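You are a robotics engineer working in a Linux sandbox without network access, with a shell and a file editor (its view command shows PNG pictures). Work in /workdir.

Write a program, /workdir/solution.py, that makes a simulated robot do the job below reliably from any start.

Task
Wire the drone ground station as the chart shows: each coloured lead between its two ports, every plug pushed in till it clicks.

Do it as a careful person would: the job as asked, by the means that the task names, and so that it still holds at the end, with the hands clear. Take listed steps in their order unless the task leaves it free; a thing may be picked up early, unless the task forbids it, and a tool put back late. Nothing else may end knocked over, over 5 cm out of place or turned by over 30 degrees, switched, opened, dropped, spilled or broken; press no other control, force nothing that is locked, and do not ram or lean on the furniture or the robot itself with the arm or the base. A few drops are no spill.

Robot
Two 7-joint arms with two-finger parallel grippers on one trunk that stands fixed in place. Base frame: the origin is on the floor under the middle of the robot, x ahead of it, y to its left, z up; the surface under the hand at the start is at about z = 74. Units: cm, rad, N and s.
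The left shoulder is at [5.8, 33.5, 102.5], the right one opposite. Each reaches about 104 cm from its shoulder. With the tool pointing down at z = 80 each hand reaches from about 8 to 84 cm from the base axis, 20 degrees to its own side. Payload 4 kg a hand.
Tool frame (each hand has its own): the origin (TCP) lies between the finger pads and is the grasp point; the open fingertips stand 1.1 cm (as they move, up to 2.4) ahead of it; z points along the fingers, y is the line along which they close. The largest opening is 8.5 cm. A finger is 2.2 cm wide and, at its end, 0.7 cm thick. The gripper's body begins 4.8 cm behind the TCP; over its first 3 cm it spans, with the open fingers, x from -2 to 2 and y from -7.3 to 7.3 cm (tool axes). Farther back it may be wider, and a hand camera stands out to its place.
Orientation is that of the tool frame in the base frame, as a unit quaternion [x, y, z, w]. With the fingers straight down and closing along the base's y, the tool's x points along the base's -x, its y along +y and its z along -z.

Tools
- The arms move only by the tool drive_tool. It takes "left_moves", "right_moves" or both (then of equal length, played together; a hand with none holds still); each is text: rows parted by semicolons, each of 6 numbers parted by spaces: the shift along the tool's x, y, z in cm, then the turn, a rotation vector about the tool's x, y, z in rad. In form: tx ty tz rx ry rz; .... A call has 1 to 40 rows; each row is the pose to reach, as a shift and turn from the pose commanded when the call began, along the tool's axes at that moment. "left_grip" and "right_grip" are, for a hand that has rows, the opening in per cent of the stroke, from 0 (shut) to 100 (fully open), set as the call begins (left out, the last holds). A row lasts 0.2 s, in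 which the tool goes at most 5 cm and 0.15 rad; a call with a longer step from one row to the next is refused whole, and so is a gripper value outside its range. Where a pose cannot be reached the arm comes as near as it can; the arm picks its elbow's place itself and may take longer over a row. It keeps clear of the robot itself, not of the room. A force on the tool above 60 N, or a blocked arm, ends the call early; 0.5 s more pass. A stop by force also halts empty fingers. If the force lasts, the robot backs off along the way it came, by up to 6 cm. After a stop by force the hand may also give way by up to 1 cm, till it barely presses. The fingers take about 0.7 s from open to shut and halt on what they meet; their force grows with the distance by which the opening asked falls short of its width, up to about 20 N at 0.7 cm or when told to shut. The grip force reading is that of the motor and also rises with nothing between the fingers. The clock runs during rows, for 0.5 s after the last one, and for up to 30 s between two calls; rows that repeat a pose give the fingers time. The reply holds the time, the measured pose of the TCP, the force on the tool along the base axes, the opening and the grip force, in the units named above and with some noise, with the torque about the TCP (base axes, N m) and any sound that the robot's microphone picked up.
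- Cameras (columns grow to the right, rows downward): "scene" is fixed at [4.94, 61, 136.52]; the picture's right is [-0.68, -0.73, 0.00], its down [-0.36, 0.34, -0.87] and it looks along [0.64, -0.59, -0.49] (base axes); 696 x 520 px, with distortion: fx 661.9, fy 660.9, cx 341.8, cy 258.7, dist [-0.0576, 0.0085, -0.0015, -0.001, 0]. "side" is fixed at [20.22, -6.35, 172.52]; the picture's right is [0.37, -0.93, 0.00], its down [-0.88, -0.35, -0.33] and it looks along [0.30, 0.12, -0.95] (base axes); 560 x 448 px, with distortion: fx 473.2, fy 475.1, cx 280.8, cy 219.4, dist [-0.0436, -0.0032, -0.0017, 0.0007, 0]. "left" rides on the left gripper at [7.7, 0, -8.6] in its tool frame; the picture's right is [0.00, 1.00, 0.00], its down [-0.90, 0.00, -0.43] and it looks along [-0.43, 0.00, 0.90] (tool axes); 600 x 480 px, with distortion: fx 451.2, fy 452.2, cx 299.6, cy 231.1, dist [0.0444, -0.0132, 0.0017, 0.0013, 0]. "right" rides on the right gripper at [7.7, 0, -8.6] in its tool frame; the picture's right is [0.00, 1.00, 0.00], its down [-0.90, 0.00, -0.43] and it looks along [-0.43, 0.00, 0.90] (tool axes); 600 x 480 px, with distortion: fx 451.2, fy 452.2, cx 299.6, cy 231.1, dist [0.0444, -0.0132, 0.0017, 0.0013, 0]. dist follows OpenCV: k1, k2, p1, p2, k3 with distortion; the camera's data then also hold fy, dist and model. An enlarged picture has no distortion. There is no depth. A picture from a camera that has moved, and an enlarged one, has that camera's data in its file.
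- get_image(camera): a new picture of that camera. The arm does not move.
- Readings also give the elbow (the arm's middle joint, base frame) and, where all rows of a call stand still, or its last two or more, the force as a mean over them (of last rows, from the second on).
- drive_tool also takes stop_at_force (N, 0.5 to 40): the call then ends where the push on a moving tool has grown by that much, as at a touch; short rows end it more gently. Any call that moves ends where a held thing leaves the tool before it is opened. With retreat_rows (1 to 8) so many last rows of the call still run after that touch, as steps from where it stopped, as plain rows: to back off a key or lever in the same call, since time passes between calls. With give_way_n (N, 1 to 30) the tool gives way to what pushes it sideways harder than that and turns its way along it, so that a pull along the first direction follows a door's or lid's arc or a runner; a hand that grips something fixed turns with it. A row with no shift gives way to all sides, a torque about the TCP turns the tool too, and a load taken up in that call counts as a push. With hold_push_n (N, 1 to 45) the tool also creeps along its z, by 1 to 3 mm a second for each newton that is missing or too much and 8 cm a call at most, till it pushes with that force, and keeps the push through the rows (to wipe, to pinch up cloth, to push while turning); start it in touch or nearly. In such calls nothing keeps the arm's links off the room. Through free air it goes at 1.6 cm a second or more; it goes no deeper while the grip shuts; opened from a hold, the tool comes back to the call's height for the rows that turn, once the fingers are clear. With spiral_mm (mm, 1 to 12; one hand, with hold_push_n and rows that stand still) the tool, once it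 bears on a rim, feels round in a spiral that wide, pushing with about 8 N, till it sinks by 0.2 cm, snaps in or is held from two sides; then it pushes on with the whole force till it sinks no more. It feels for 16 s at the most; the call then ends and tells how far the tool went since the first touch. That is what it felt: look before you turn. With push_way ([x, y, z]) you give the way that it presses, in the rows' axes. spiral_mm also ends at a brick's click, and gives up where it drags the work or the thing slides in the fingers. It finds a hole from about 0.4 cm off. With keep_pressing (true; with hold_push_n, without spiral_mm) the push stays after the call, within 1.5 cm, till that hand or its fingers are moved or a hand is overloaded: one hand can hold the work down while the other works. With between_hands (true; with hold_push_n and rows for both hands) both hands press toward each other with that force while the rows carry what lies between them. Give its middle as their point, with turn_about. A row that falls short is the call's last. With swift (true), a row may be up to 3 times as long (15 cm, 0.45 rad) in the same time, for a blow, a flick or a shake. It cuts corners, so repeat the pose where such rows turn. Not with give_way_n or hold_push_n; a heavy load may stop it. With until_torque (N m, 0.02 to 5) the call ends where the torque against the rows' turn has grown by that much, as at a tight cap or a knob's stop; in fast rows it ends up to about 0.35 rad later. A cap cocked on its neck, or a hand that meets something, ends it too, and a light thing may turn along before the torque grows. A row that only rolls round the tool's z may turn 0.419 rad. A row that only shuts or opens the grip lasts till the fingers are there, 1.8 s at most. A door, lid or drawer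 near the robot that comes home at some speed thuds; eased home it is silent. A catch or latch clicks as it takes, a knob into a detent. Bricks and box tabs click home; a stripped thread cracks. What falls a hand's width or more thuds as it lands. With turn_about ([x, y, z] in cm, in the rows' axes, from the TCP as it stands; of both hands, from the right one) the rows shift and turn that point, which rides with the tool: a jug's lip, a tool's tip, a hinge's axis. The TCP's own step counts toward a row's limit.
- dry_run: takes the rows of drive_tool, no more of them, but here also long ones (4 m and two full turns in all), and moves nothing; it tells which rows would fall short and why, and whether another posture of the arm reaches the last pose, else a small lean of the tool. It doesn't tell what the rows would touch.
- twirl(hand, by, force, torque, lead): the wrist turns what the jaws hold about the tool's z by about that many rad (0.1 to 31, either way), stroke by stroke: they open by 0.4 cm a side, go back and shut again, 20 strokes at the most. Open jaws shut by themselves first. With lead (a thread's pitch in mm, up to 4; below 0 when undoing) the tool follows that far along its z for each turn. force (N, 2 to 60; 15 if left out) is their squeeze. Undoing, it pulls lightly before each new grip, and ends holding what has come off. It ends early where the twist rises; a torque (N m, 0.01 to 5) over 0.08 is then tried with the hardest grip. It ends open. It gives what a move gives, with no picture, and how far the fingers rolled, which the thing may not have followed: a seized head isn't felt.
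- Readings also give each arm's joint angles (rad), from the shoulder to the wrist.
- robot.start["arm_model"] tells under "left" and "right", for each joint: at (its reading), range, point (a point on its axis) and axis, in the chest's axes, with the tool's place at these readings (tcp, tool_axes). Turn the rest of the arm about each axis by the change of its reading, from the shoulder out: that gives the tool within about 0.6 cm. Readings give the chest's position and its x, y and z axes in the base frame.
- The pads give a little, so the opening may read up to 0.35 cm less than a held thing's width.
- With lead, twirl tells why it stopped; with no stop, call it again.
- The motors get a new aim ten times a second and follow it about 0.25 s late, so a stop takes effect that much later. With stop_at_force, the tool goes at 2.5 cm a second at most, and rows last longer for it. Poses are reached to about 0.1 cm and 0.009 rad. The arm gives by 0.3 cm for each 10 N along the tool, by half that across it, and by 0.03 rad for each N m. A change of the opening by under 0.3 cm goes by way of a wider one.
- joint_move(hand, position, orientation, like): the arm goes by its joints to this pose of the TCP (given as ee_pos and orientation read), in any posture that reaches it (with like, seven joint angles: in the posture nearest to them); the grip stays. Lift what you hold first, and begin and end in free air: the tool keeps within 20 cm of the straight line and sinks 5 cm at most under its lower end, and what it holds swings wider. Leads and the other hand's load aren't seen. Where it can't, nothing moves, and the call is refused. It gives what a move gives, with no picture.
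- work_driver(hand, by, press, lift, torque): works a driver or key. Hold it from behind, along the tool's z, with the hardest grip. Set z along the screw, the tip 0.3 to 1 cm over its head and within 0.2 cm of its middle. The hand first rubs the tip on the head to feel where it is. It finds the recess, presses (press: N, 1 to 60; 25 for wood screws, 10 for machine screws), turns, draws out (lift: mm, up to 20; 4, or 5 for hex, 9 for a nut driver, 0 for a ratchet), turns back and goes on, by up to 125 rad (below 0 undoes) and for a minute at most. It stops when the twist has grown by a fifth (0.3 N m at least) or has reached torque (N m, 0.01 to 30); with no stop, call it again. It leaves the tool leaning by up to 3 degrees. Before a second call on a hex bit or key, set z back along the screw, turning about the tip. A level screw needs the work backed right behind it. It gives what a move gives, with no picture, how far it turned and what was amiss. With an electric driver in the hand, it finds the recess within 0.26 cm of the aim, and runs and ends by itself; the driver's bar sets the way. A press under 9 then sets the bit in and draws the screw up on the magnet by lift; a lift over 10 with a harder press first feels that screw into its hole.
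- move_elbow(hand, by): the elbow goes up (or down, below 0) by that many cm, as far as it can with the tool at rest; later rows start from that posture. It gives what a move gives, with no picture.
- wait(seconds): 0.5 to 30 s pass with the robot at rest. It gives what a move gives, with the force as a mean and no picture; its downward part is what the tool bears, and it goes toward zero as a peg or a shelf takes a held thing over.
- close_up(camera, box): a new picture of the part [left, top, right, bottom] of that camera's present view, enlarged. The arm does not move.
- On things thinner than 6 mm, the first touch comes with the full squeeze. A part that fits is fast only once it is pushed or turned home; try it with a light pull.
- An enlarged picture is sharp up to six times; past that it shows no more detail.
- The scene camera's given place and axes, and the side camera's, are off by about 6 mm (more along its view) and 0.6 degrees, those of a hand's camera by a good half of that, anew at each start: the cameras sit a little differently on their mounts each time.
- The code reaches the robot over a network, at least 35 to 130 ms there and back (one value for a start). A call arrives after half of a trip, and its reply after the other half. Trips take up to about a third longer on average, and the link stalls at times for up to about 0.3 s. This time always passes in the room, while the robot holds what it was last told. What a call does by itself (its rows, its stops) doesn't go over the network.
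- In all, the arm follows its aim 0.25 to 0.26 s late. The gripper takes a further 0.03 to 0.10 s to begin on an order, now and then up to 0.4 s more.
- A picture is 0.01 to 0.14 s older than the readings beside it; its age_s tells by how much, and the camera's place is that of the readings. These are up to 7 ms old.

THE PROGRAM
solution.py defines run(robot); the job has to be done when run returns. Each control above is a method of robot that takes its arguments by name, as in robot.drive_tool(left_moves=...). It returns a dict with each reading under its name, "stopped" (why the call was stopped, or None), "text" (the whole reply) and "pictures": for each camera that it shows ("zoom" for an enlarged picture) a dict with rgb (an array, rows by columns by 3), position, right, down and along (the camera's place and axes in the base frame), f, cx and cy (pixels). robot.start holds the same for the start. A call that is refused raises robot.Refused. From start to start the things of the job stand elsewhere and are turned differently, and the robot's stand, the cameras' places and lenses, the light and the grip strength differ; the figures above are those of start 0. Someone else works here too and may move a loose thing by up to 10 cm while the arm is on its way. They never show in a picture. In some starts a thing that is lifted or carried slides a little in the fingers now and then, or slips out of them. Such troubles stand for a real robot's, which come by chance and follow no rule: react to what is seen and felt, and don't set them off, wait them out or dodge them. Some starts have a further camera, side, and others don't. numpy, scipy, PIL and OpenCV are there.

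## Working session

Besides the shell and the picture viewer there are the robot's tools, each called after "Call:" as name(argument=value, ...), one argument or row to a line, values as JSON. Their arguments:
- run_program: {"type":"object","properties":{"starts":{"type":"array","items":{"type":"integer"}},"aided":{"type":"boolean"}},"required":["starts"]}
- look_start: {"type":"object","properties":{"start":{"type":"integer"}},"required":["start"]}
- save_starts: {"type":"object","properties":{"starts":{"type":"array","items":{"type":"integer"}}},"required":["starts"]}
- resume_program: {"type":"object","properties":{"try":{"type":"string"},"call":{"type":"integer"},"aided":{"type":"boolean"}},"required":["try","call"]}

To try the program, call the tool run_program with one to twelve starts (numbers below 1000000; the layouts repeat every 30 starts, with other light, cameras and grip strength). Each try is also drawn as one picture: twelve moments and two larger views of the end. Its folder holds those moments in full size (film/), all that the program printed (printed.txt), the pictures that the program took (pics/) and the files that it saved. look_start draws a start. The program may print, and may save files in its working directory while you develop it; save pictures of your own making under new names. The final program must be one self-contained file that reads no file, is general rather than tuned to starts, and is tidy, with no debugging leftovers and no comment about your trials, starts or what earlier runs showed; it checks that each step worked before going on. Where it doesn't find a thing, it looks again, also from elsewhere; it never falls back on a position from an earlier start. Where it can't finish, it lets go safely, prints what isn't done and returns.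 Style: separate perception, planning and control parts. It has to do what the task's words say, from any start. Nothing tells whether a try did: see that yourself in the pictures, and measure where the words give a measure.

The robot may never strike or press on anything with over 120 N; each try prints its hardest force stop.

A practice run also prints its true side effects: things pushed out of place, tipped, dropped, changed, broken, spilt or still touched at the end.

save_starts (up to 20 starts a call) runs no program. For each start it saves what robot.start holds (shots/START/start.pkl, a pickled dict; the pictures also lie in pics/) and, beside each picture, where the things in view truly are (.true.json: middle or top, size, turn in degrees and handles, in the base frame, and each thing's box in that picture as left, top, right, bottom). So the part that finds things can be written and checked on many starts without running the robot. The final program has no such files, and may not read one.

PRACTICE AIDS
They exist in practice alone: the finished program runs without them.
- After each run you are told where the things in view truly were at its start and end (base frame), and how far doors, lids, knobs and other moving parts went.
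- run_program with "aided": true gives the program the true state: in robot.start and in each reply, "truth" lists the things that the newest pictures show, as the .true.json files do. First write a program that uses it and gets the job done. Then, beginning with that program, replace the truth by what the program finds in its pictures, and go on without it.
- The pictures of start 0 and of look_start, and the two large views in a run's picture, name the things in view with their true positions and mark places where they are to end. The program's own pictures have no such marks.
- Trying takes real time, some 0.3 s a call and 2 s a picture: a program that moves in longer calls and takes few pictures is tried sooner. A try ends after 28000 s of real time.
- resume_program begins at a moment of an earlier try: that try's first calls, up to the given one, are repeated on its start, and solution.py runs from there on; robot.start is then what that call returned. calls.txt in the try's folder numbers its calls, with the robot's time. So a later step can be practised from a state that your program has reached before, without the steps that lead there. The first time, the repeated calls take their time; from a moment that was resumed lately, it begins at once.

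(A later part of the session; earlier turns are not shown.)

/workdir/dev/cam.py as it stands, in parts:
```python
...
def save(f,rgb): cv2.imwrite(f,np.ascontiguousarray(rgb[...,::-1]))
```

View /workdir/runs/020_start55/film.png

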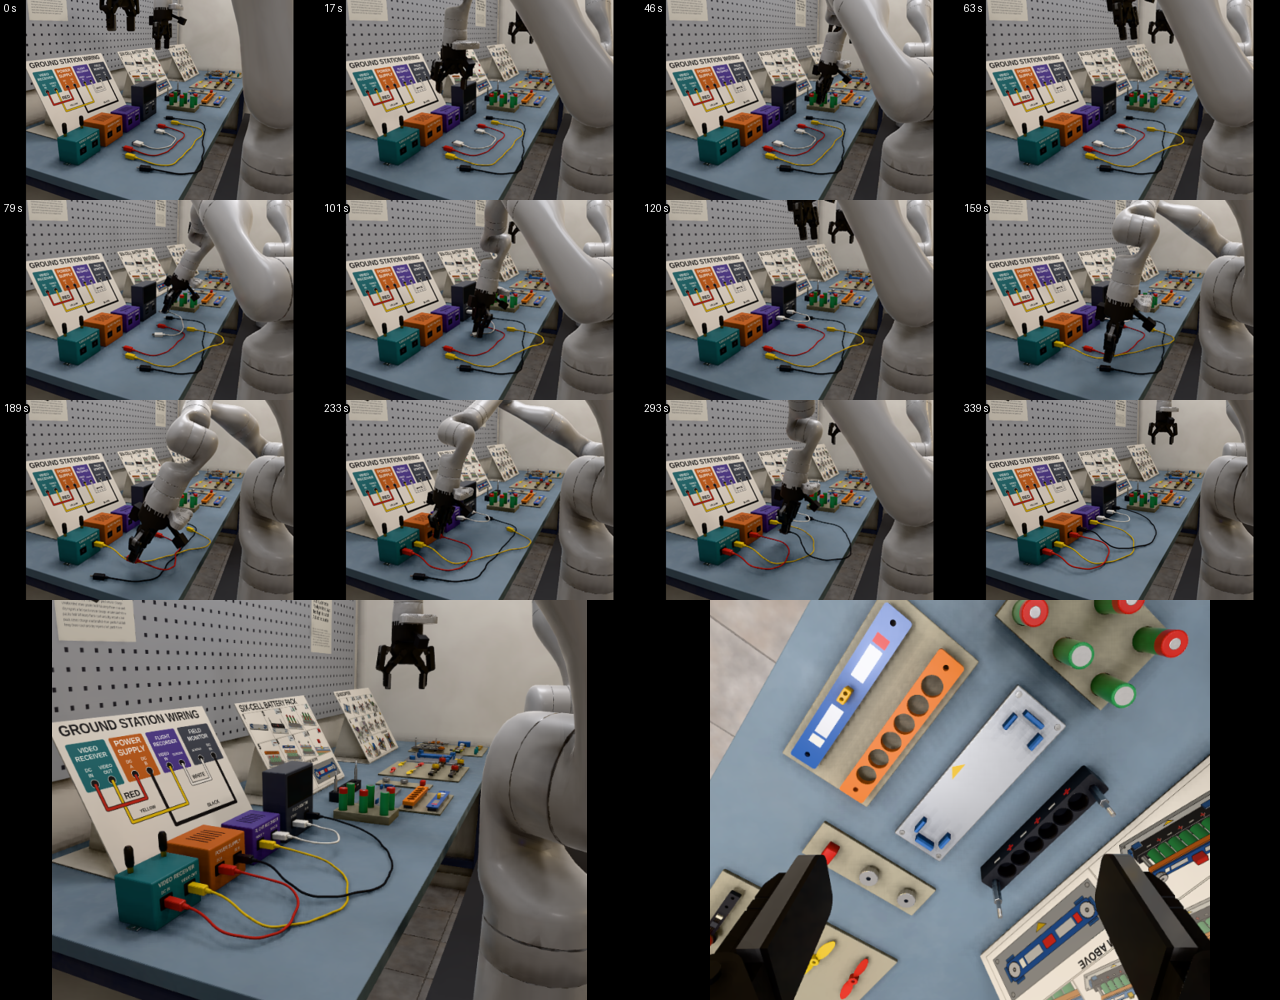

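Call:
run_program(
  starts=[63,35,73,77,84,32,56,57,58,59,67,68],
)

```text
start 63: the program ran to its end; ended at 575 s after 343 calls; force stops 0; side effects: none; picture: runs/021_start63/film.png
truly, at the start (base frame, cm): 
truly, at the end (base frame, cm): black lead middle [32.0, 0.8, 75.7]; black plug middle [47.5, 17.2, 77.6], turned -90.0 degrees; black plug middle [47.5, -11.5, 77.6], turned -88.0 degrees; yellow lead middle [35.0, 18.6, 75.3]; yellow plug middle [47.7, 30.6, 77.6], turned -90.0 degrees; yellow plug middle [47.7, 9.2, 77.6], turned -90.0 degrees; red lead middle [37.5, 30.4, 76.1]; red plug middle [47.5, 36.0, 77.6], turned -90.0 degrees; red plug middle [47.5, 22.6, 77.7], turned -90.0 degrees; white lead middle [40.4, -0.6, 77.2]; white plug middle [47.5, 3.8, 77.6], turned -90.0 degrees; white plug middle [47.5, -5.1, 77.7], turned -89.0 degrees; cell spacer middle [32.1, -46.0, 76.0], turned -90.0 degrees; cell holder middle [52.5, -46.0, 78.3], turned -90.0 degrees; contact board middle [25.9, -46.0, 76.3], turned -90.0 degrees; pack parts board middle [29.0, -46.0, 74.7], turned -90.0 degrees
white plug clicked into monitor SCREEN
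white plug clicked into recorder SCREEN
yellow plug clicked into receiver VIDEO OUT
red plug clicked into receiver DC IN
red plug clicked into supply DC A
yellow plug clicked into recorder VIDEO IN
black plug clicked into monitor DC IN
black plug clicked into supply DC B
All eight plugs are in.

start 35: the program ran to its end; ended at 313 s after 213 calls; force stops 0; side effects: none; picture: runs/021_start35/film.png
truly, at the start (base frame, cm): black lead middle [30.9, 0.9, 74.2]; black plug middle [43.6, 22.2, 74.7], turned -91.0 degrees; black plug middle [43.1, -20.8, 74.7], turned -91.0 degrees; yellow lead middle [39.9, 10.1, 74.3]; yellow plug middle [52.7, 25.2, 74.7], turned -97.0 degrees; yellow plug middle [48.9, -7.6, 74.7], turned -97.0 degrees; red lead middle [42.9, 7.7, 74.3]; red plug middle [51.7, 19.3, 74.7], turned -90.0 degrees; red plug middle [51.9, -3.7, 74.7], turned -90.0 degrees; white lead middle [43.3, 7.0, 74.3]; white plug middle [50.1, 13.3, 74.6], turned -91.0 degrees; white plug middle [49.8, 0.3, 74.6], turned -91.0 degrees; battery cell middle [50.0, -29.4, 78.0], turned -90.0 degrees; battery cell middle [55.2, -29.4, 78.0], turned -90.0 degrees; battery cell middle [44.8, -29.4, 78.0], turned -90.0 degrees; battery cell middle [50.0, -34.6, 78.0], turned -90.0 degrees
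truly, at the end (base frame, cm): black lead middle [42.3, -0.3, 75.3]; black plug middle [57.5, 12.2, 77.7], turned -90.0 degrees; black plug middle [57.5, -16.5, 77.6], turned -90.0 degrees; yellow lead middle [44.9, 15.6, 75.3]; yellow plug middle [57.7, 25.6, 77.6], turned -90.0 degrees; yellow plug middle [57.7, 4.2, 77.6], turned -90.0 degrees; red lead middle [47.4, 24.4, 76.1]; red plug middle [57.5, 31.0, 77.6], turned -90.0 degrees; red plug middle [57.5, 17.6, 77.6], turned -90.0 degrees; white lead middle [50.4, -5.6, 77.4]; white plug middle [57.4, -1.1, 77.7], turned -91.0 degrees; white plug middle [57.5, -10.1, 77.7], turned -89.0 degrees; cell spacer middle [42.1, -51.0, 76.0], turned -90.0 degrees; contact board middle [35.9, -51.0, 76.3], turned -90.0 degrees; pack parts board middle [39.0, -51.0, 74.7], turned -90.0 degrees; battery cell middle [44.8, -34.6, 78.0], turned -90.0 degrees
white plug clicked into monitor SCREEN
white plug clicked into recorder SCREEN
yellow plug clicked into receiver VIDEO OUT
red plug clicked into receiver DC IN
red plug clicked into supply DC A
yellow plug clicked into recorder VIDEO IN
black plug clicked into supply DC B
black plug clicked into monitor DC IN
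All eight plugs are in.

start 73: the program ran to its end; ended at 436 s after 297 calls; force stops 0; side effects: none; picture: runs/021_start73/film.png
truly, at the start (base frame, cm): black lead middle [32.2, 4.5, 74.2]; black plug middle [49.1, 22.7, 74.7], turned -103.0 degrees; black plug middle [39.6, -19.2, 74.7], turned -103.0 degrees; yellow lead middle [37.0, -7.2, 74.4]; yellow plug middle [51.6, 6.2, 74.7], turned -104.0 degrees; yellow plug middle [43.8, -25.9, 74.7], turned -104.0 degrees; red lead middle [41.8, 1.1, 74.3]; red plug middle [47.4, 14.3, 74.7], turned -78.0 degrees; red plug middle [53.3, -7.9, 74.7], turned -75.0 degrees; white lead middle [46.2, 3.4, 74.3]; white plug middle [52.3, 10.3, 74.6], turned -86.0 degrees; white plug middle [53.2, -2.6, 74.6], turned -86.0 degrees; battery cell middle [44.8, -34.4, 78.0], turned -90.0 degrees; battery cell middle [50.0, -34.4, 78.0], turned -90.0 degrees; battery cell middle [55.2, -34.4, 78.0], turned -90.0 degrees; battery cell middle [44.8, -39.6, 78.0], turned -90.0 degrees
truly, at the end (base frame, cm): black lead middle [42.1, -8.9, 75.2]; black plug middle [57.5, 7.2, 77.6], turned -90.0 degrees; black plug middle [57.5, -21.5, 77.7], turned -90.0 degrees; yellow lead middle [45.3, 9.4, 75.4]; yellow plug middle [57.7, 20.6, 77.6], turned -90.0 degrees; yellow plug middle [57.7, -0.8, 77.6], turned -90.0 degrees; red lead middle [47.5, 19.5, 76.0]; red plug middle [57.5, 26.0, 77.6], turned -90.0 degrees; red plug middle [57.5, 12.6, 77.6], turned -90.0 degrees; white lead middle [50.4, -10.6, 77.2]; white plug middle [57.5, -6.2, 77.7], turned -90.0 degrees; white plug middle [57.5, -15.1, 77.6], turned -90.0 degrees; cell spacer middle [42.1, -56.0, 76.0], turned -90.0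 degrees; contact board middle [35.9, -56.0, 76.3], turned -90.0 degrees; pack parts board middle [39.0, -56.0, 74.7], turned -90.0 degrees; battery cell middle [44.8, -39.6, 78.0], turned -90.0 degrees
white plug clicked into monitor SCREEN
white plug clicked into recorder SCREEN
yellow plug clicked into receiver VIDEO OUT
red plug clicked into receiver DC IN
red plug clicked into supply DC A
yellow plug clicked into recorder VIDEO IN
black plug clicked into monitor DC IN
black plug clicked into supply DC B
All eight plugs are in.

start 77: the program ran to its end; ended at 393 s after 255 calls; force stops 0; side effects: none; picture: runs/021_start77/film.png
truly, at the start (base frame, cm): black lead middle [43.8, 1.0, 74.3]; black plug middle [53.9, 23.7, 74.7], turned -84.0 degrees; black plug middle [58.4, -19.1, 74.7], turned -84.0 degrees; yellow lead middle [48.3, -0.4, 74.3]; yellow plug middle [56.7, 17.6, 74.7], turned -81.0 degrees; yellow plug middle [61.7, -15.0, 74.7], turned -81.0 degrees; red lead middle [52.2, 0.9, 74.4]; red plug middle [59.7, 13.3, 74.7], turned -85.0 degrees; red plug middle [61.8, -9.5, 74.7], turned -82.0 degrees; white lead middle [52.2, 1.8, 74.4]; white plug middle [58.8, 7.6, 74.6], turned -95.0 degrees; white plug middle [58.9, -4.1, 74.6], turned -87.0 degrees; battery cell middle [54.8, -34.4, 78.0], turned -90.0 degrees; battery cell middle [60.0, -34.4, 78.0], turned -90.0 degrees; battery cell middle [54.8, -39.6, 78.0], turned -90.0 degrees; battery cell middle [60.0, -39.6, 78.0], turned -90.0 degrees
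truly, at the end (base frame, cm): black lead middle [52.3, -5.5, 75.3]; black plug middle [67.5, 7.2, 77.7], turned -90.0 degrees; black plug middle [67.5, -21.5, 77.7], turned -90.0 degrees; yellow lead middle [54.7, 10.0, 75.3]; yellow plug middle [67.7, 20.6, 77.6], turned -90.0 degrees; yellow plug middle [67.7, -0.8, 77.6], turned -90.0 degrees; red lead middle [57.4, 19.3, 76.1]; red plug middle [67.5, 26.0, 77.6], turned -90.0 degrees; red plug middle [67.5, 12.6, 77.7], turned -90.0 degrees; white lead middle [60.5, -10.2, 76.9]; white plug middle [67.4, -6.1, 77.6], turned -93.0 degrees; white plug middle [67.5, -15.1, 77.6], turned -88.0 degrees; contact board middle [45.9, -56.0, 76.3], turned -90.0 degrees; cell spacer middle [52.1, -56.0, 76.0], turned -90.0 degrees; pack parts board middle [49.0, -56.0, 74.7], turned -90.0 degrees; battery cell middle [54.8, -39.6, 78.0], turned -90.0 degrees
white plug clicked into monitor SCREEN
white plug clicked into recorder SCREEN
yellow plug clicked into receiver VIDEO OUT
red plug clicked into receiver DC IN
red plug clicked into supply DC A
yellow plug clicked into recorder VIDEO IN
black plug clicked into supply DC B
black plug clicked into monitor DC IN
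All eight plugs are in.

start 84: the program ran to its end; ended at 396 s after 253 calls; force stops 0; side effects: none; picture: runs/021_start84/film.png
truly, at the start (base frame, cm): black lead middle [36.5, 0.5, 74.3]; black plug middle [44.6, 24.0, 74.7], turned -79.0 degrees; black plug middle [52.7, -18.3, 74.7], turned -79.0 degrees; yellow lead middle [39.9, -7.0, 74.4]; yellow plug middle [54.5, 8.6, 74.7], turned -97.0 degrees; yellow plug middle [50.3, -24.1, 74.7], turned -97.0 degrees; red lead middle [39.1, 4.9, 74.3]; red plug middle [50.4, 14.2, 74.7], turned -103.0 degrees; red plug middle [45.3, -8.2, 74.7], turned -103.0 degrees; white lead middle [41.8, 0.9, 74.3]; white plug middle [46.0, 9.1, 74.6], turned -72.0 degrees; white plug middle [50.1, -3.2, 74.6], turned -72.0 degrees; battery cell middle [50.0, -34.4, 78.0], turned -90.0 degrees; battery cell middle [55.2, -34.4, 78.0], turned -90.0 degrees; battery cell middle [44.8, -34.4, 78.0], turned -90.0 degrees; battery cell middle [50.0, -39.6, 78.0], turned -90.0 degrees
truly, at the end (base frame, cm): black lead middle [42.3, -5.5, 75.3]; black plug middle [57.5, 7.2, 77.6], turned -90.0 degrees; black plug middle [57.5, -21.5, 77.7], turned -90.0 degrees; yellow lead middle [44.1, 11.1, 75.4]; yellow plug middle [57.7, 20.6, 77.6], turned -91.0 degrees; yellow plug middle [57.7, -0.8, 77.6], turned -90.0 degrees; red lead middle [47.4, 19.1, 76.1]; red plug middle [57.5, 26.0, 77.6], turned -90.0 degrees; red plug middle [57.5, 12.6, 77.6], turned -90.0 degrees; white lead middle [50.4, -10.6, 77.3]; white plug middle [57.5, -6.1, 77.7], turned -91.0 degrees; white plug middle [57.5, -15.1, 77.7], turned -89.0 degrees; cell spacer middle [42.1, -56.0, 76.0], turned -90.0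 degrees; contact board middle [35.9, -56.0, 76.3], turned -90.0 degrees; pack parts board middle [39.0, -56.0, 74.7], turned -90.0 degrees; battery cell middle [44.8, -39.6, 78.0], turned -90.0 degrees
white plug clicked into monitor SCREEN
white plug clicked into recorder SCREEN
yellow plug clicked into receiver VIDEO OUT
red plug clicked into receiver DC IN
red plug clicked into supply DC A
yellow plug clicked into recorder VIDEO IN
black plug clicked into supply DC B
black plug clicked into monitor DC IN
All eight plugs are in.

start 32: the program ran to its end; ended at 345 s after 240 calls; force stops 0; side effects: none; picture: runs/021_start32/film.png
truly, at the start (base frame, cm): black lead middle [34.0, 10.8, 74.3]; black plug middle [50.1, 29.6, 74.7], turned -101.0 degrees; black plug middle [42.3, -12.6, 74.7], turned -101.0 degrees; yellow lead middle [39.8, 10.8, 74.3]; yellow plug middle [53.7, 24.9, 74.7], turned -101.0 degrees; yellow plug middle [47.5, -7.5, 74.7], turned -101.0 degrees; red lead middle [45.5, 8.6, 74.3]; red plug middle [54.5, 20.5, 74.7], turned -87.0 degrees; red plug middle [54.2, -2.5, 74.7], turned -86.0 degrees; white lead middle [46.9, 10.2, 74.4]; white plug middle [56.4, 11.6, 74.6], turned -124.0 degrees; white plug middle [47.7, 0.9, 74.7], turned -130.0 degrees; battery cell middle [44.8, -29.4, 78.0], turned -90.0 degrees; battery cell middle [50.0, -29.4, 78.0], turned -90.0 degrees; battery cell middle [55.2, -29.4, 78.0], turned -90.0 degrees; battery cell middle [44.8, -34.6, 78.0], turned -90.0 degrees
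truly, at the end (base frame, cm): black lead middle [42.4, -0.2, 75.3]; black plug middle [57.5, 12.2, 77.7], turned -90.0 degrees; black plug middle [57.5, -16.5, 77.7], turned -90.0 degrees; yellow lead middle [44.7, 14.4, 75.3]; yellow plug middle [57.7, 25.6, 77.6], turned -90.0 degrees; yellow plug middle [57.7, 4.2, 77.6], turned -90.0 degrees; red lead middle [47.4, 24.5, 76.1]; red plug middle [57.5, 31.0, 77.6], turned -90.0 degrees; red plug middle [57.5, 17.6, 77.6], turned -90.0 degrees; white lead middle [50.4, -5.6, 77.2]; white plug middle [57.5, -1.2, 77.6], turned -90.0 degrees; white plug middle [57.5, -10.1, 77.7], turned -90.0 degrees; cell spacer middle [42.1, -51.0, 76.0], turned -90.0 degrees; contact board middle [35.9, -51.0, 76.3], turned -90.0 degrees; pack parts board middle [39.0, -51.0, 74.7], turned -90.0 degrees; battery cell middle [44.8, -34.6, 78.0], turned -90.0 degrees
white plug clicked into monitor SCREEN
white plug clicked into recorder SCREEN
yellow plug clicked into receiver VIDEO OUT
red plug clicked into receiver DC IN
red plug clicked into supply DC A
yellow plug clicked into recorder VIDEO IN
black plug clicked into supply DC B
black plug clicked into monitor DC IN
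All eight plugs are in.

start 56: the program ran to its end; ended at 361 s after 229 calls; force stops 0; side effects: none; picture: runs/021_start56/film.png
truly, at the start (base frame, cm): black lead middle [41.8, -1.7, 74.3]; black plug middle [53.0, 20.5, 74.7], turned -87.0 degrees; black plug middle [55.4, -22.4, 74.7], turned -87.0 degrees; yellow lead middle [46.2, -2.8, 74.3]; yellow plug middle [55.6, 14.1, 74.7], turned -89.0 degrees; yellow plug middle [58.3, -18.6, 74.7], turned -87.0 degrees; red lead middle [44.5, 1.2, 74.5]; red plug middle [56.0, 10.0, 74.7], turned -105.0 degrees; red plug middle [50.1, -12.3, 74.7], turned -105.0 degrees; white lead middle [52.5, -2.1, 74.3]; white plug middle [59.8, 3.6, 74.6], turned -97.0 degrees; white plug middle [58.2, -9.3, 74.6], turned -97.0 degrees; battery cell middle [55.0, -39.4, 78.0], turned -90.0 degrees; battery cell middle [49.8, -39.4, 78.0], turned -90.0 degrees; battery cell middle [60.2, -39.4, 78.0], turned -90.0 degrees; battery cell middle [55.0, -44.6, 78.0], turned -90.0 degrees
truly, at the end (base frame, cm): black lead middle [47.1, -11.3, 75.2]; black plug middle [62.5, 2.2, 77.7], turned -90.0 degrees; black plug middle [62.5, -26.5, 77.6], turned -90.0 degrees; yellow lead middle [50.6, 6.5, 75.4]; yellow plug middle [62.7, 15.6, 77.6], turned -90.0 degrees; yellow plug middle [62.7, -5.8, 77.6], turned 137.0 degrees; red lead middle [52.5, 14.4, 76.0]; red plug middle [62.5, 21.0, 77.7], turned -90.0 degrees; red plug middle [62.5, 7.6, 77.7], turned -90.0 degrees; white lead middle [55.4, -15.6, 77.3]; white plug middle [62.5, -11.1, 77.7], turned -90.0 degrees; white plug middle [62.5, -20.1, 77.7], turned -89.0 degrees; battery cell middle [49.8, -44.6, 78.0], turned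 -90.0 degrees; contact board middle [40.9, -61.0, 76.3], turned -90.0 degrees; cell spacer middle [47.1, -61.0, 76.0], turned -90.0 degrees; pack parts board middle [44.0, -61.0, 74.7], turned -90.0 degrees
black plug clicked into monitor DC IN
white plug clicked into monitor SCREEN
white plug clicked into recorder SCREEN
yellow plug clicked into receiver VIDEO OUT
red plug clicked into receiver DC IN
red plug clicked into supply DC A
yellow plug clicked into recorder VIDEO IN
black plug clicked into supply DC B
All eight plugs are in.

start 57: the program ran to its end; ended at 378 s after 245 calls; force stops 0; side effects: none; picture: runs/021_start57/film.png
truly, at the start (base frame, cm): black lead middle [31.4, -9.6, 74.3]; black plug middle [40.2, 13.1, 74.7], turned -81.0 degrees; black plug middle [47.5, -29.2, 74.7], turned -84.0 degrees; yellow lead middle [34.0, -7.5, 74.3]; yellow plug middle [46.3, 8.2, 74.7], turned -93.0 degrees; yellow plug middle [43.6, -24.7, 74.7], turned -94.0 degrees; red lead middle [33.8, -8.2, 74.5]; red plug middle [42.5, 3.4, 74.7], turned -89.0 degrees; red plug middle [42.9, -19.6, 74.7], turned -89.0 degrees; white lead middle [38.3, -7.4, 74.3]; white plug middle [44.2, -0.2, 74.6], turned -84.0 degrees; white plug middle [45.5, -13.2, 74.6], turned -84.0 degrees; wiring chart middle [78.5, 1.6, 87.3], turned -88.0 degrees; battery cell middle [45.0, -44.4, 78.0], turned -90.0 degrees; battery cell middle [39.8, -44.4, 78.0], turned -90.0 degrees; battery cell middle [50.2, -44.4, 78.0], turned -90.0 degrees
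truly, at the end (base frame, cm): black lead middle [37.3, -15.3, 75.3]; black plug middle [52.5, -2.8, 77.7], turned -90.0 degrees; black plug middle [52.5, -31.5, 77.7], turned -90.0 degrees; yellow lead middle [39.9, 0.6, 75.3]; yellow plug middle [52.7, 10.6, 77.6], turned -90.0 degrees; yellow plug middle [52.7, -10.8, 77.6], turned -90.0 degrees; red lead middle [42.6, 8.9, 76.0]; red plug middle [52.5, 16.0, 77.7], turned -90.0 degrees; red plug middle [52.5, 2.6, 77.7], turned -90.0 degrees; white lead middle [45.4, -20.6, 77.4]; white plug middle [52.4, -16.1, 77.7], turned -92.0 degrees; white plug middle [52.5, -25.1, 77.7], turned -89.0 degrees; battery cell middle [39.8, -49.6, 78.0], turned -90.0 degrees; battery cell middle [45.0, -49.6, 78.0], turned -90.0 degrees; battery cell middle [39.8, -44.4, 78.0], turned -90.0 degrees; battery cell middle [45.0, -44.4, 78.0], turned -90.0 degrees
white plug clicked into monitor SCREEN
white plug clicked into recorder SCREEN
yellow plug clicked into receiver VIDEO OUT
red plug clicked into receiver DC IN
red plug clicked into supply DC A
yellow plug clicked into recorder VIDEO IN
black plug clicked into supply DC B
black plug clicked into monitor DC IN
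All eight plugs are in.

start 58: the program ran to its end; ended at 347 s after 228 calls; force stops 0; side effects: none; picture: runs/021_start58/film.png
truly, at the start (base frame, cm): black lead middle [44.0, 7.9, 74.3]; black plug middle [56.8, 28.9, 74.7], turned -91.0 degrees; black plug middle [54.8, -14.0, 74.7], turned -91.0 degrees; yellow lead middle [43.2, 6.0, 74.4]; yellow plug middle [54.4, 22.3, 74.7], turned -91.0 degrees; yellow plug middle [54.2, -10.6, 74.7], turned -91.0 degrees; red lead middle [49.7, 8.0, 74.3]; red plug middle [59.7, 18.5, 74.7], turned -97.0 degrees; red plug middle [57.2, -4.4, 74.7], turned -96.0 degrees; white lead middle [46.8, 9.1, 74.6]; white plug middle [55.1, 13.5, 74.6], turned -106.0 degrees; white plug middle [51.4, 1.3, 74.7], turned -104.0 degrees; battery cell middle [49.8, -29.4, 78.0], turned -90.0 degrees; battery cell middle [55.0, -29.4, 78.0], turned -90.0 degrees; battery cell middle [49.8, -34.6, 78.0], turned -90.0 degrees; battery cell middle [60.2, -29.4, 78.0], turned -90.0 degrees
truly, at the end (base frame, cm): black lead middle [47.4, -0.2, 75.3]; black plug middle [62.5, 12.2, 77.6], turned -90.0 degrees; black plug middle [62.5, -16.5, 77.6], turned -90.0 degrees; yellow lead middle [49.9, 14.7, 75.3]; yellow plug middle [62.7, 25.6, 77.6], turned -90.0 degrees; yellow plug middle [62.7, 4.2, 77.6], turned -90.0 degrees; red lead middle [52.4, 24.5, 76.1]; red plug middle [62.5, 31.0, 77.7], turned -90.0 degrees; red plug middle [62.5, 17.6, 77.6], turned -90.0 degrees; white lead middle [55.4, -5.6, 77.3]; white plug middle [62.5, -1.1, 77.7], turned -90.0 degrees; white plug middle [62.5, -10.1, 77.7], turned -89.0 degrees; contact board middle [40.9, -51.0, 76.3], turned -90.0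 degrees; cell spacer middle [47.1, -51.0, 76.0], turned -90.0 degrees; pack parts board middle [44.0, -51.0, 74.7], turned -90.0 degrees; battery cell middle [49.8, -34.6, 78.0], turned -90.0 degrees
white plug clicked into monitor SCREEN
white plug clicked into recorder SCREEN
yellow plug clicked into receiver VIDEO OUT
red plug clicked into receiver DC IN
red plug clicked into supply DC A
yellow plug clicked into recorder VIDEO IN
black plug clicked into supply DC B
black plug clicked into monitor DC IN
All eight plugs are in.

start 59: the program ran to its end; ended at 391 s after 237 calls; force stops 0; side effects: none; picture: runs/021_start59/film.png
truly, at the start (base frame, cm): black lead middle [41.9, -3.4, 74.3]; black plug middle [53.3, 18.1, 74.7], turned -91.0 degrees; black plug middle [54.4, -24.9, 74.7], turned -90.0 degrees; yellow lead middle [42.3, -5.3, 74.3]; yellow plug middle [49.7, 12.2, 74.7], turned -87.0 degrees; yellow plug middle [55.8, -20.5, 74.7], turned -80.0 degrees; red lead middle [47.9, -2.5, 74.3]; red plug middle [57.0, 8.8, 74.7], turned -91.0 degrees; red plug middle [56.6, -14.2, 74.7], turned -91.0 degrees; white lead middle [46.6, -0.9, 74.6]; white plug middle [54.0, 4.7, 74.6], turned -96.0 degrees; white plug middle [52.2, -8.2, 74.6], turned -96.0 degrees; battery cell middle [49.8, -39.4, 78.0], turned -90.0 degrees; battery cell middle [55.0, -39.4, 78.0], turned -90.0 degrees; battery cell middle [49.8, -44.6, 78.0], turned -90.0 degrees; battery cell middle [60.2, -39.4, 78.0], turned -90.0 degrees
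truly, at the end (base frame, cm): black lead middle [52.0, -3.4, 76.0]; black plug middle [62.5, 2.2, 77.7], turned -90.0 degrees; black plug middle [62.5, -26.5, 77.6], turned -90.0 degrees; yellow lead middle [51.7, 1.0, 75.4]; yellow plug middle [62.7, 15.6, 77.6], turned -90.0 degrees; yellow plug middle [62.7, -5.8, 77.6], turned -90.0 degrees; red lead middle [53.2, 12.6, 76.1]; red plug middle [62.5, 21.0, 77.6], turned -90.0 degrees; red plug middle [62.5, 7.6, 77.7], turned -90.0 degrees; white lead middle [55.4, -15.6, 77.4]; white plug middle [62.5, -11.1, 77.7], turned -91.0 degrees; white plug middle [62.5, -20.1, 77.7], turned -89.0 degrees; contact board middle [40.9, -61.0, 76.3], turned -90.0 degrees; battery cell middle [49.8, -44.6, 78.0], turned -90.0 degrees; cell spacer middle [47.1, -61.0, 76.0], turned -90.0 degrees; pack parts board middle [44.0, -61.0, 74.7], turned -90.0 degrees
white plug clicked into monitor SCREEN
white plug clicked into recorder SCREEN
yellow plug clicked into receiver VIDEO OUT
red plug clicked into receiver DC IN
red plug clicked into supply DC A
yellow plug clicked into recorder VIDEO IN
black plug clicked into supply DC B
black plug clicked into monitor DC IN
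All eight plugs are in.

start 67: the program ran to its end; ended at 424 s after 265 calls; force stops 0; side effects: none; picture: runs/021_start67/film.png
truly, at the start (base frame, cm): black lead middle [34.1, -8.6, 74.3]; black plug middle [45.1, 12.7, 74.7], turned -91.0 degrees; black plug middle [47.7, -30.3, 74.7], turned -93.0 degrees; yellow lead middle [29.3, -6.6, 74.4]; yellow plug middle [43.1, 7.6, 74.7], turned -100.0 degrees; yellow plug middle [37.4, -24.8, 74.7], turned -101.0 degrees; red lead middle [34.2, -9.9, 74.5]; red plug middle [39.6, 3.6, 74.7], turned -75.0 degrees; red plug middle [45.9, -18.6, 74.7], turned -74.0 degrees; white lead middle [36.7, -9.3, 74.3]; white plug middle [41.0, -1.1, 74.6], turned -72.0 degrees; white plug middle [45.0, -13.5, 74.6], turned -72.0 degrees; battery cell middle [45.0, -44.4, 78.0], turned -90.0 degrees; battery cell middle [39.8, -44.4, 78.0], turned -90.0 degrees; battery cell middle [50.2, -44.4, 78.0], turned -90.0 degrees; battery cell middle [45.0, -49.6, 78.0], turned -90.0 degrees
truly, at the end (base frame, cm): black lead middle [38.0, -13.7, 75.2]; black plug middle [52.5, -2.8, 77.6], turned -90.0 degrees; black plug middle [52.5, -31.5, 77.6], turned -90.0 degrees; yellow lead middle [40.7, -1.9, 75.4]; yellow plug middle [52.7, 10.6, 77.6], turned -90.0 degrees; yellow plug middle [52.7, -10.8, 77.6], turned -90.0 degrees; red lead middle [42.4, 9.3, 76.0]; red plug middle [52.5, 16.0, 77.6], turned -90.0 degrees; red plug middle [52.5, 2.6, 77.7], turned -90.0 degrees; white lead middle [45.4, -20.6, 77.0]; white plug middle [52.5, -16.2, 77.6], turned -90.0 degrees; white plug middle [52.5, -25.1, 77.6], turned -90.0 degrees; battery cell middle [39.8, -49.6, 78.0], turned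 -90.0 degrees; battery cell middle [45.0, -49.6, 78.0], turned -90.0 degrees; battery cell middle [39.8, -44.4, 78.0], turned -90.0 degrees; battery cell middle [45.0, -44.4, 78.0], turned -90.0 degrees
white plug clicked into monitor SCREEN
white plug clicked into recorder SCREEN
yellow plug clicked into receiver VIDEO OUT
black plug clicked into supply DC B
red plug clicked into receiver DC IN
red plug clicked into supply DC A
yellow plug clicked into recorder VIDEO IN
black plug clicked into monitor DC IN
All eight plugs are in.

start 68: the program ran to its end; ended at 495 s after 309 calls; force stops 0; side effects: none; picture: runs/021_start68/film.png
truly, at the start (base frame, cm): black lead middle [31.1, 11.5, 74.3]; black plug middle [42.7, 33.7, 74.7], turned -84.0 degrees; black plug middle [45.3, -9.2, 74.7], turned -92.0 degrees; yellow lead middle [37.6, 12.2, 74.3]; yellow plug middle [48.5, 28.9, 74.7], turned -89.0 degrees; yellow plug middle [49.0, -4.1, 74.7], turned -89.0 degrees; red lead middle [31.8, 11.1, 74.4]; red plug middle [40.5, 22.5, 74.7], turned -90.0 degrees; red plug middle [41.0, -0.4, 74.7], turned -91.0 degrees; white lead middle [38.2, 12.3, 74.3]; white plug middle [45.0, 18.5, 74.6], turned -92.0 degrees; white plug middle [44.5, 5.5, 74.6], turned -92.0 degrees; battery cell middle [45.0, -24.4, 78.0], turned -90.0 degrees; battery cell middle [50.2, -24.4, 78.0], turned -90.0 degrees; battery cell middle [39.8, -24.4, 78.0], turned -90.0 degrees; battery cell middle [45.0, -29.6, 78.0], turned -90.0 degrees
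truly, at the end (base frame, cm): black lead middle [38.7, 6.3, 75.3]; black plug middle [52.5, 17.3, 77.6], turned -92.0 degrees; black plug middle [52.5, -11.5, 77.6], turned -90.0 degrees; yellow lead middle [40.1, 19.1, 75.2]; yellow plug middle [52.7, 30.6, 77.6], turned -90.0 degrees; yellow plug middle [52.7, 9.2, 77.6], turned 148.0 degrees; red lead middle [42.5, 29.8, 76.0]; red plug middle [52.5, 36.0, 77.6], turned -90.0 degrees; red plug middle [52.5, 22.6, 77.6], turned -90.0 degrees; white lead middle [45.4, -0.5, 77.3]; white plug middle [52.5, 3.9, 77.7], turned -91.0 degrees; white plug middle [52.5, -5.1, 77.7], turned -90.0 degrees; cell spacer middle [37.1, -46.0, 76.0], turned -90.0 degrees; contact board middle [30.9, -46.0, 76.3], turned -90.0 degrees; pack parts board middle [34.0, -46.0, 74.7], turned -90.0 degrees; cell holder middle [57.5, -46.0, 78.3], turned -90.0 degrees
white plug clicked into monitor SCREEN
white plug clicked into recorder SCREEN
yellow plug clicked into receiver VIDEO OUT
red plug clicked into receiver DC IN
black plug clicked into supply DC B
black plug clicked into monitor DC IN
red plug clicked into supply DC A
yellow plug clicked into recorder VIDEO IN
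All eight plugs are in.
```

```bash
cd /workdir && for s in 56 68 63; do echo == $s; ls runs/021_start$s; ls runs/021_start$s/pics | grep png | tail -6; done; grep -n -i -E "thud|slip|left the tool|leaves|drop" runs/02[01]_start*/calls.txt | head -30; head -c 1500 runs/021_start63/calls.txt
```

```text
== 56
calls.txt
film
film.png
pics
printed.txt
solution.py
232_left.png
241_left.png
244_left.png
253_left.png
261_left.png
265_right.png
== 68
calls.txt
film
film.png
pics
printed.txt
solution.py
319_left.png
328_left.png
331_left.png
340_left.png
348_left.png
350_left.png
== 63
calls.txt
film
film.png
pics
printed.txt
solution.py
351_left.png
359_left.png
364_right.png
372_right.png
382_left.png
384_left.png
1 2.4 s drive_tool
2 17.9 s joint_move
3 21.0 s drive_tool
4 24.2 s drive_tool
5 24.3 s get_image
6 27.1 s drive_tool
7 27.1 s get_image
8 29.4 s drive_tool
9 29.5 s get_image
10 31.8 s drive_tool
11 31.9 s get_image
12 34.3 s drive_tool
13 34.4 s get_image
14 38.2 s drive_tool
15 41.7 s drive_tool
16 41.8 s get_image
17 43.9 s drive_tool
18 44.0 s get_image
19 45.8 s drive_tool
20 45.9 s get_image
21 48.0 s drive_tool
22 48.1 s get_image
23 50.5 s drive_tool
24 50.5 s get_image
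25 52.8 s drive_tool
26 52.9 s get_image
27 54.8 s dry_run
28 57.8 s drive_tool
29 57.9 s get_image
30 58.6 s dry_run
31 59.4 s drive_tool
32 60.8 s drive_tool
33 63.0 s drive_tool
34 64.7 s drive_tool
35 65.7 s drive_tool
36 65.8 s dry_run
37 68.6 s drive_tool
38 70.8 s drive_tool
39 72.0 s drive_tool
40 74.0 s drive_tool
41 76.0 s drive_tool
42 76.1 s get_image
43 78.0 s dry_run
44 80.0 s drive_tool
45 80.1 s get_image
46 81.5 s dry_run
47 84.1 s drive_tool
48 84.2 s get_image
49 85.6 s dry_run
50 86.4 s drive_tool
51 87.8 s drive_tool
52 90.0 s drive_tool
53 91.4 s drive_tool
54 92.4 s drive_tool
55 94.8 s drive_tool
56 94.9 s get_image
57 95.0 s dry_run
58 96.6 s drive_tool
59 97.4 s drive_tool
60 101.5 s drive_tool
61 102.7 s drive_tool
62 104.5 s drive_tool
63 106.7 s drive_tool
64 106.8 s get_image
65 108.7 s dry_run
66 110.7 s drive_tool
67 110.8 s get_image
68 111.8 s dry_run
69 114.9 s drive_tool
70 116.3 s drive_tool
71 118.5 s drive_tool
72 119.9 s drive_tool
73 120.1 s dry_run
74 120.9 s 
```

View /workdir/runs/021_start56/film.png

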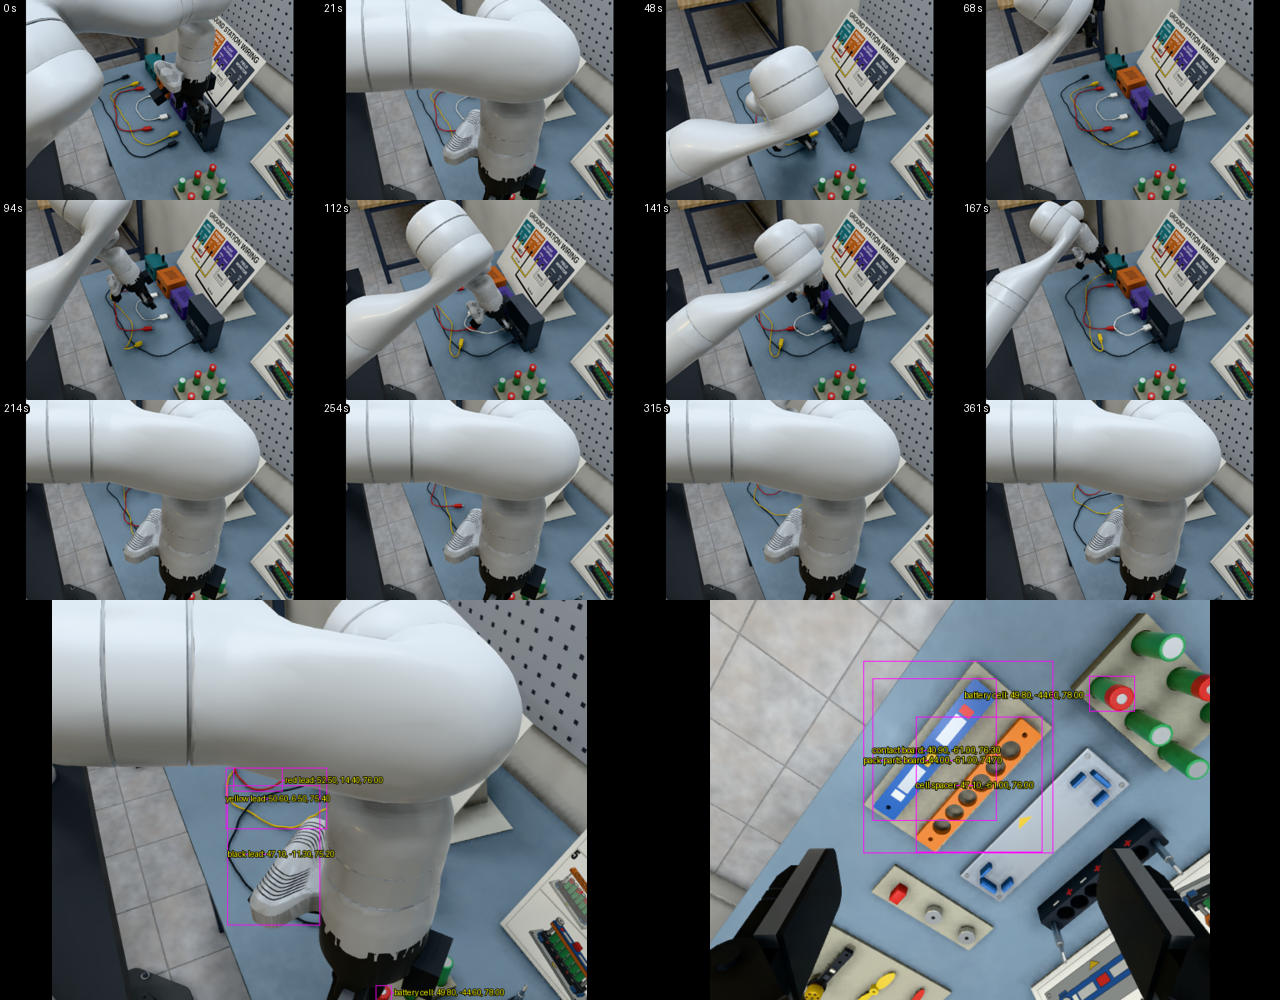

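```bash
cd /workdir && python3 -c "
from PIL import Image
fs=['runs/021_start56/pics/261_left.png','runs/021_start56/pics/265_right.png','runs/021_start68/pics/348_left.png','runs/021_start68/pics/350_left.png']
W=Image.new('RGB',(1200,960))
for i,f in enumerate(fs): W.paste(Image.open(f).convert('RGB'),((i%2)*600,(i//2)*480))
W.save('dev/chk21.png')
"
```

```text
(no output)
```

View /workdir/dev/chk21.png

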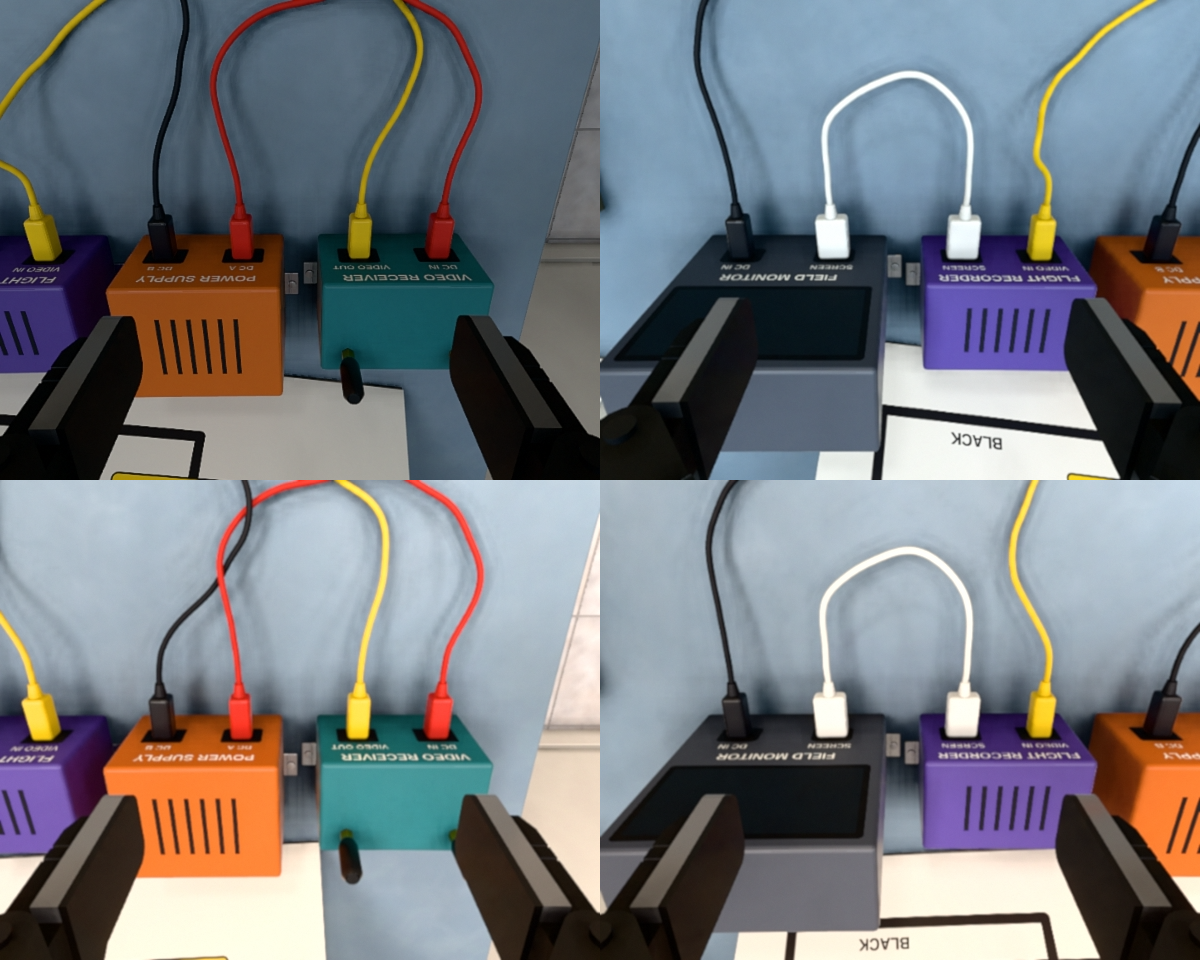

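View /workdir/runs/021_start63/film.png

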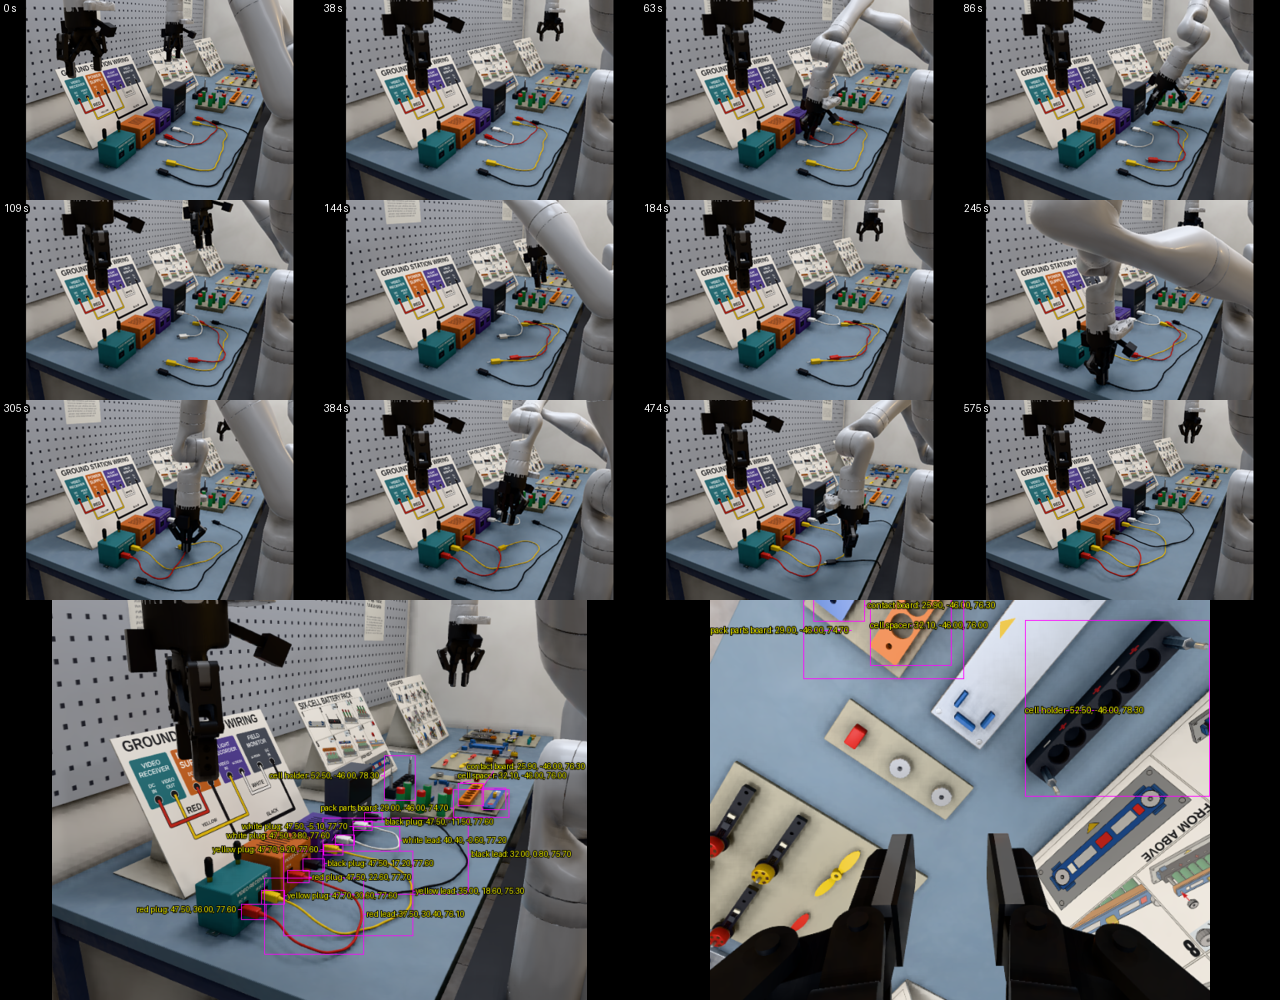

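```bash
cd /workdir && cat solution.py | sed -n 1,140p
```

```text
"""Wires the drone ground station: four coloured leads, eight plugs, each pushed in till it clicks.

Lengths are in cm, angles in rad, forces in N; places are in the robot's base frame.
"""
from contextlib import suppress
from dataclasses import dataclass, replace
from functools import lru_cache
from itertools import islice, product

import cv2
import numpy as np
from scipy import ndimage
from scipy.optimize import least_squares
from scipy.spatial.transform import Rotation

UP = np.array([0.0, 0.0, 1.0])
ROUGH_TABLE_Z = 74.0
STROKE = 8.5

# The four boxes from left to right: name, colour, middle along the row, width, height, depth.
BOXES = [
    ("video receiver", "teal", 20.2, 10.6, 7.2, 6.8),
    ("power supply", "orange", 6.8, 10.6, 7.6, 8.8),
    ("flight recorder", "purple", -6.6, 10.6, 7.2, 6.8),
    ("field monitor", "grey", -21.5, 13.6, 15.2, 5.6),
]
# Their ports from left to right: name, kind of socket, place along the row.
PORTS = [
    ("receiver DC IN", "dc", 22.9), ("receiver VIDEO OUT", "video", 17.5),
    ("supply DC A", "dc", 9.5), ("supply DC B", "dc", 4.1),
    ("recorder VIDEO IN", "video", -3.9), ("recorder SCREEN", "screen", -9.3),
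    ("monitor SCREEN", "screen", -18.22), ("monitor DC IN", "dc", -24.62),
]
PORT_HEIGHT = 3.6
# What stands round the leads, in the station's axes: the boxes, the aerials, the chart and the battery stand.
OBSTACLES = [([0, y - width / 2, 0], [depth, y + width / 2, height]) for _, _, y, width, height, depth in BOXES]
OBSTACLES += [([4, 15, 0], [7, 25.5, 13]), ([12, -40, 0], [30, 40, 32]),
              ([-17.5, -46, 0], [0, -34.5, 2.5]), ([-15.5, -44, 0], [-2.5, -36.2, 7.8])]


@dataclass
class PlugKind:
    """A lead's plugs. A plug's frame lies in the middle of its body: x toward the pin, z up as it lies."""
    socket: str
    half: np.ndarray
    pin: float
    length: float


BODY_HALF, BOOT_END, ROUNDING, CABLE_WIDTH = 1.4, 2.4, 0.15, 0.55
LEADS = {
    "red": PlugKind("dc", np.array([BODY_HALF, 0.7, 0.7]), 1.0, 48.0),
    "black": PlugKind("dc", np.array([BODY_HALF, 0.7, 0.7]), 1.0, 72.0),
    "yellow": PlugKind("video", np.array([BODY_HALF, 0.7, 0.7]), 1.5, 62.0),
    "white": PlugKind("screen", np.array([BODY_HALF, 1.05, 0.6]), 1.0, 27.0),
}


# ---------------------------------------------------------------- geometry

def rotation(rotvec):
    return Rotation.from_rotvec(rotvec).as_matrix()


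def rotvec(matrix):
    return Rotation.from_matrix(matrix).as_rotvec()


def turned(yaw, pitch=0.0, roll=0.0):
    """Axes (as columns) of a thing heading `yaw`, nose down by `pitch`."""
    return Rotation.from_euler("ZYX", [yaw, pitch, roll]).as_matrix()


def tool_axes(yaw, lean):
    """Fingers down and closing across the heading `yaw`, the wrist leaning back by `lean`."""
    return turned(yaw, -lean) @ np.diag([-1.0, 1.0, -1.0])


def ramp(values, zero, one):
    return np.clip((values - zero) / (one - zero), 0, 1)


def box_corners(low, high):
    return np.array([[x, y, z] for x in (low[0], high[0]) for y in (low[1], high[1]) for z in (low[2], high[2])], float)


@dataclass
class Pose:
    place: np.ndarray
    axes: np.ndarray

    def shifted(self, shift):
        return Pose(self.place + shift, self.axes)

    def toward(self, other, share):
        turn = rotvec(self.axes.T @ other.axes)
        return Pose(self.place + share * (other.place - self.place), self.axes @ rotation(share * turn))

    def apart(self, other):
        """Distance and angle to another pose."""
        return np.linalg.norm(other.place - self.place), np.linalg.norm(rotvec(self.axes.T @ other.axes))

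    def carry(self, other):
        """A pose given in this pose's frame, in the outer frame."""
        return Pose(self.place + self.axes @ other.place, self.axes @ other.axes)

    def inverse(self):
        return Pose(-self.axes.T @ self.place, self.axes.T)


CAMERA = Pose(np.array([7.683, 0.0, -8.608]), np.array([[0, -0.9028, -0.4301], [1, 0, 0], [0, -0.4301, 0.9028]]))


class View:
    """A picture with its camera; `mount` corrects the camera's place (shift, then turn, in its own axes)."""

    def __init__(self, picture, mount=np.zeros(6)):
        self.picture = picture
        self.rgb = np.ascontiguousarray(picture["rgb"])
        u, _, vt = np.linalg.svd(np.array([picture["right"], picture["down"], picture["along"]], float).T)
        self.given = Pose(np.asarray(picture["position"], float), u @ vt)
        self.position = self.given.place + self.given.axes @ mount[:3]
        self.axes = self.given.axes @ rotation(mount[3:])
        self.focal = np.array([picture["f"], picture.get("fy", picture["f"])])
        self.middle = np.array([picture["cx"], picture["cy"]])
        self.lens = np.asarray(picture.get("dist", np.zeros(5)), float)

    def project(self, points):
        """Pixels of points; those behind the camera or far outside its field land off the picture."""
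        local = (np.asarray(points, float) - self.position) @ self.axes
        depth = np.maximum(local[..., 2], 1e-3)
        x, y = np.clip(local[..., 0] / depth, -1.5, 1.5), np.clip(local[..., 1] / depth, -1.5, 1.5)
        k1, k2, p1, p2, k3 = self.lens
        r2 = x * x + y * y
        gain = 1 + r2 * (k1 + r2 * (k2 + r2 * k3))
        bent = np.stack([x * gain + 2 * p1 * x * y + p2 * (r2 + 2 * x * x),
                         y * gain + 2 * p2 * x * y + p1 * (r2 + 2 * y * y)], -1)
        return bent * self.focal + self.middle

    def rays(self, pixels):
```

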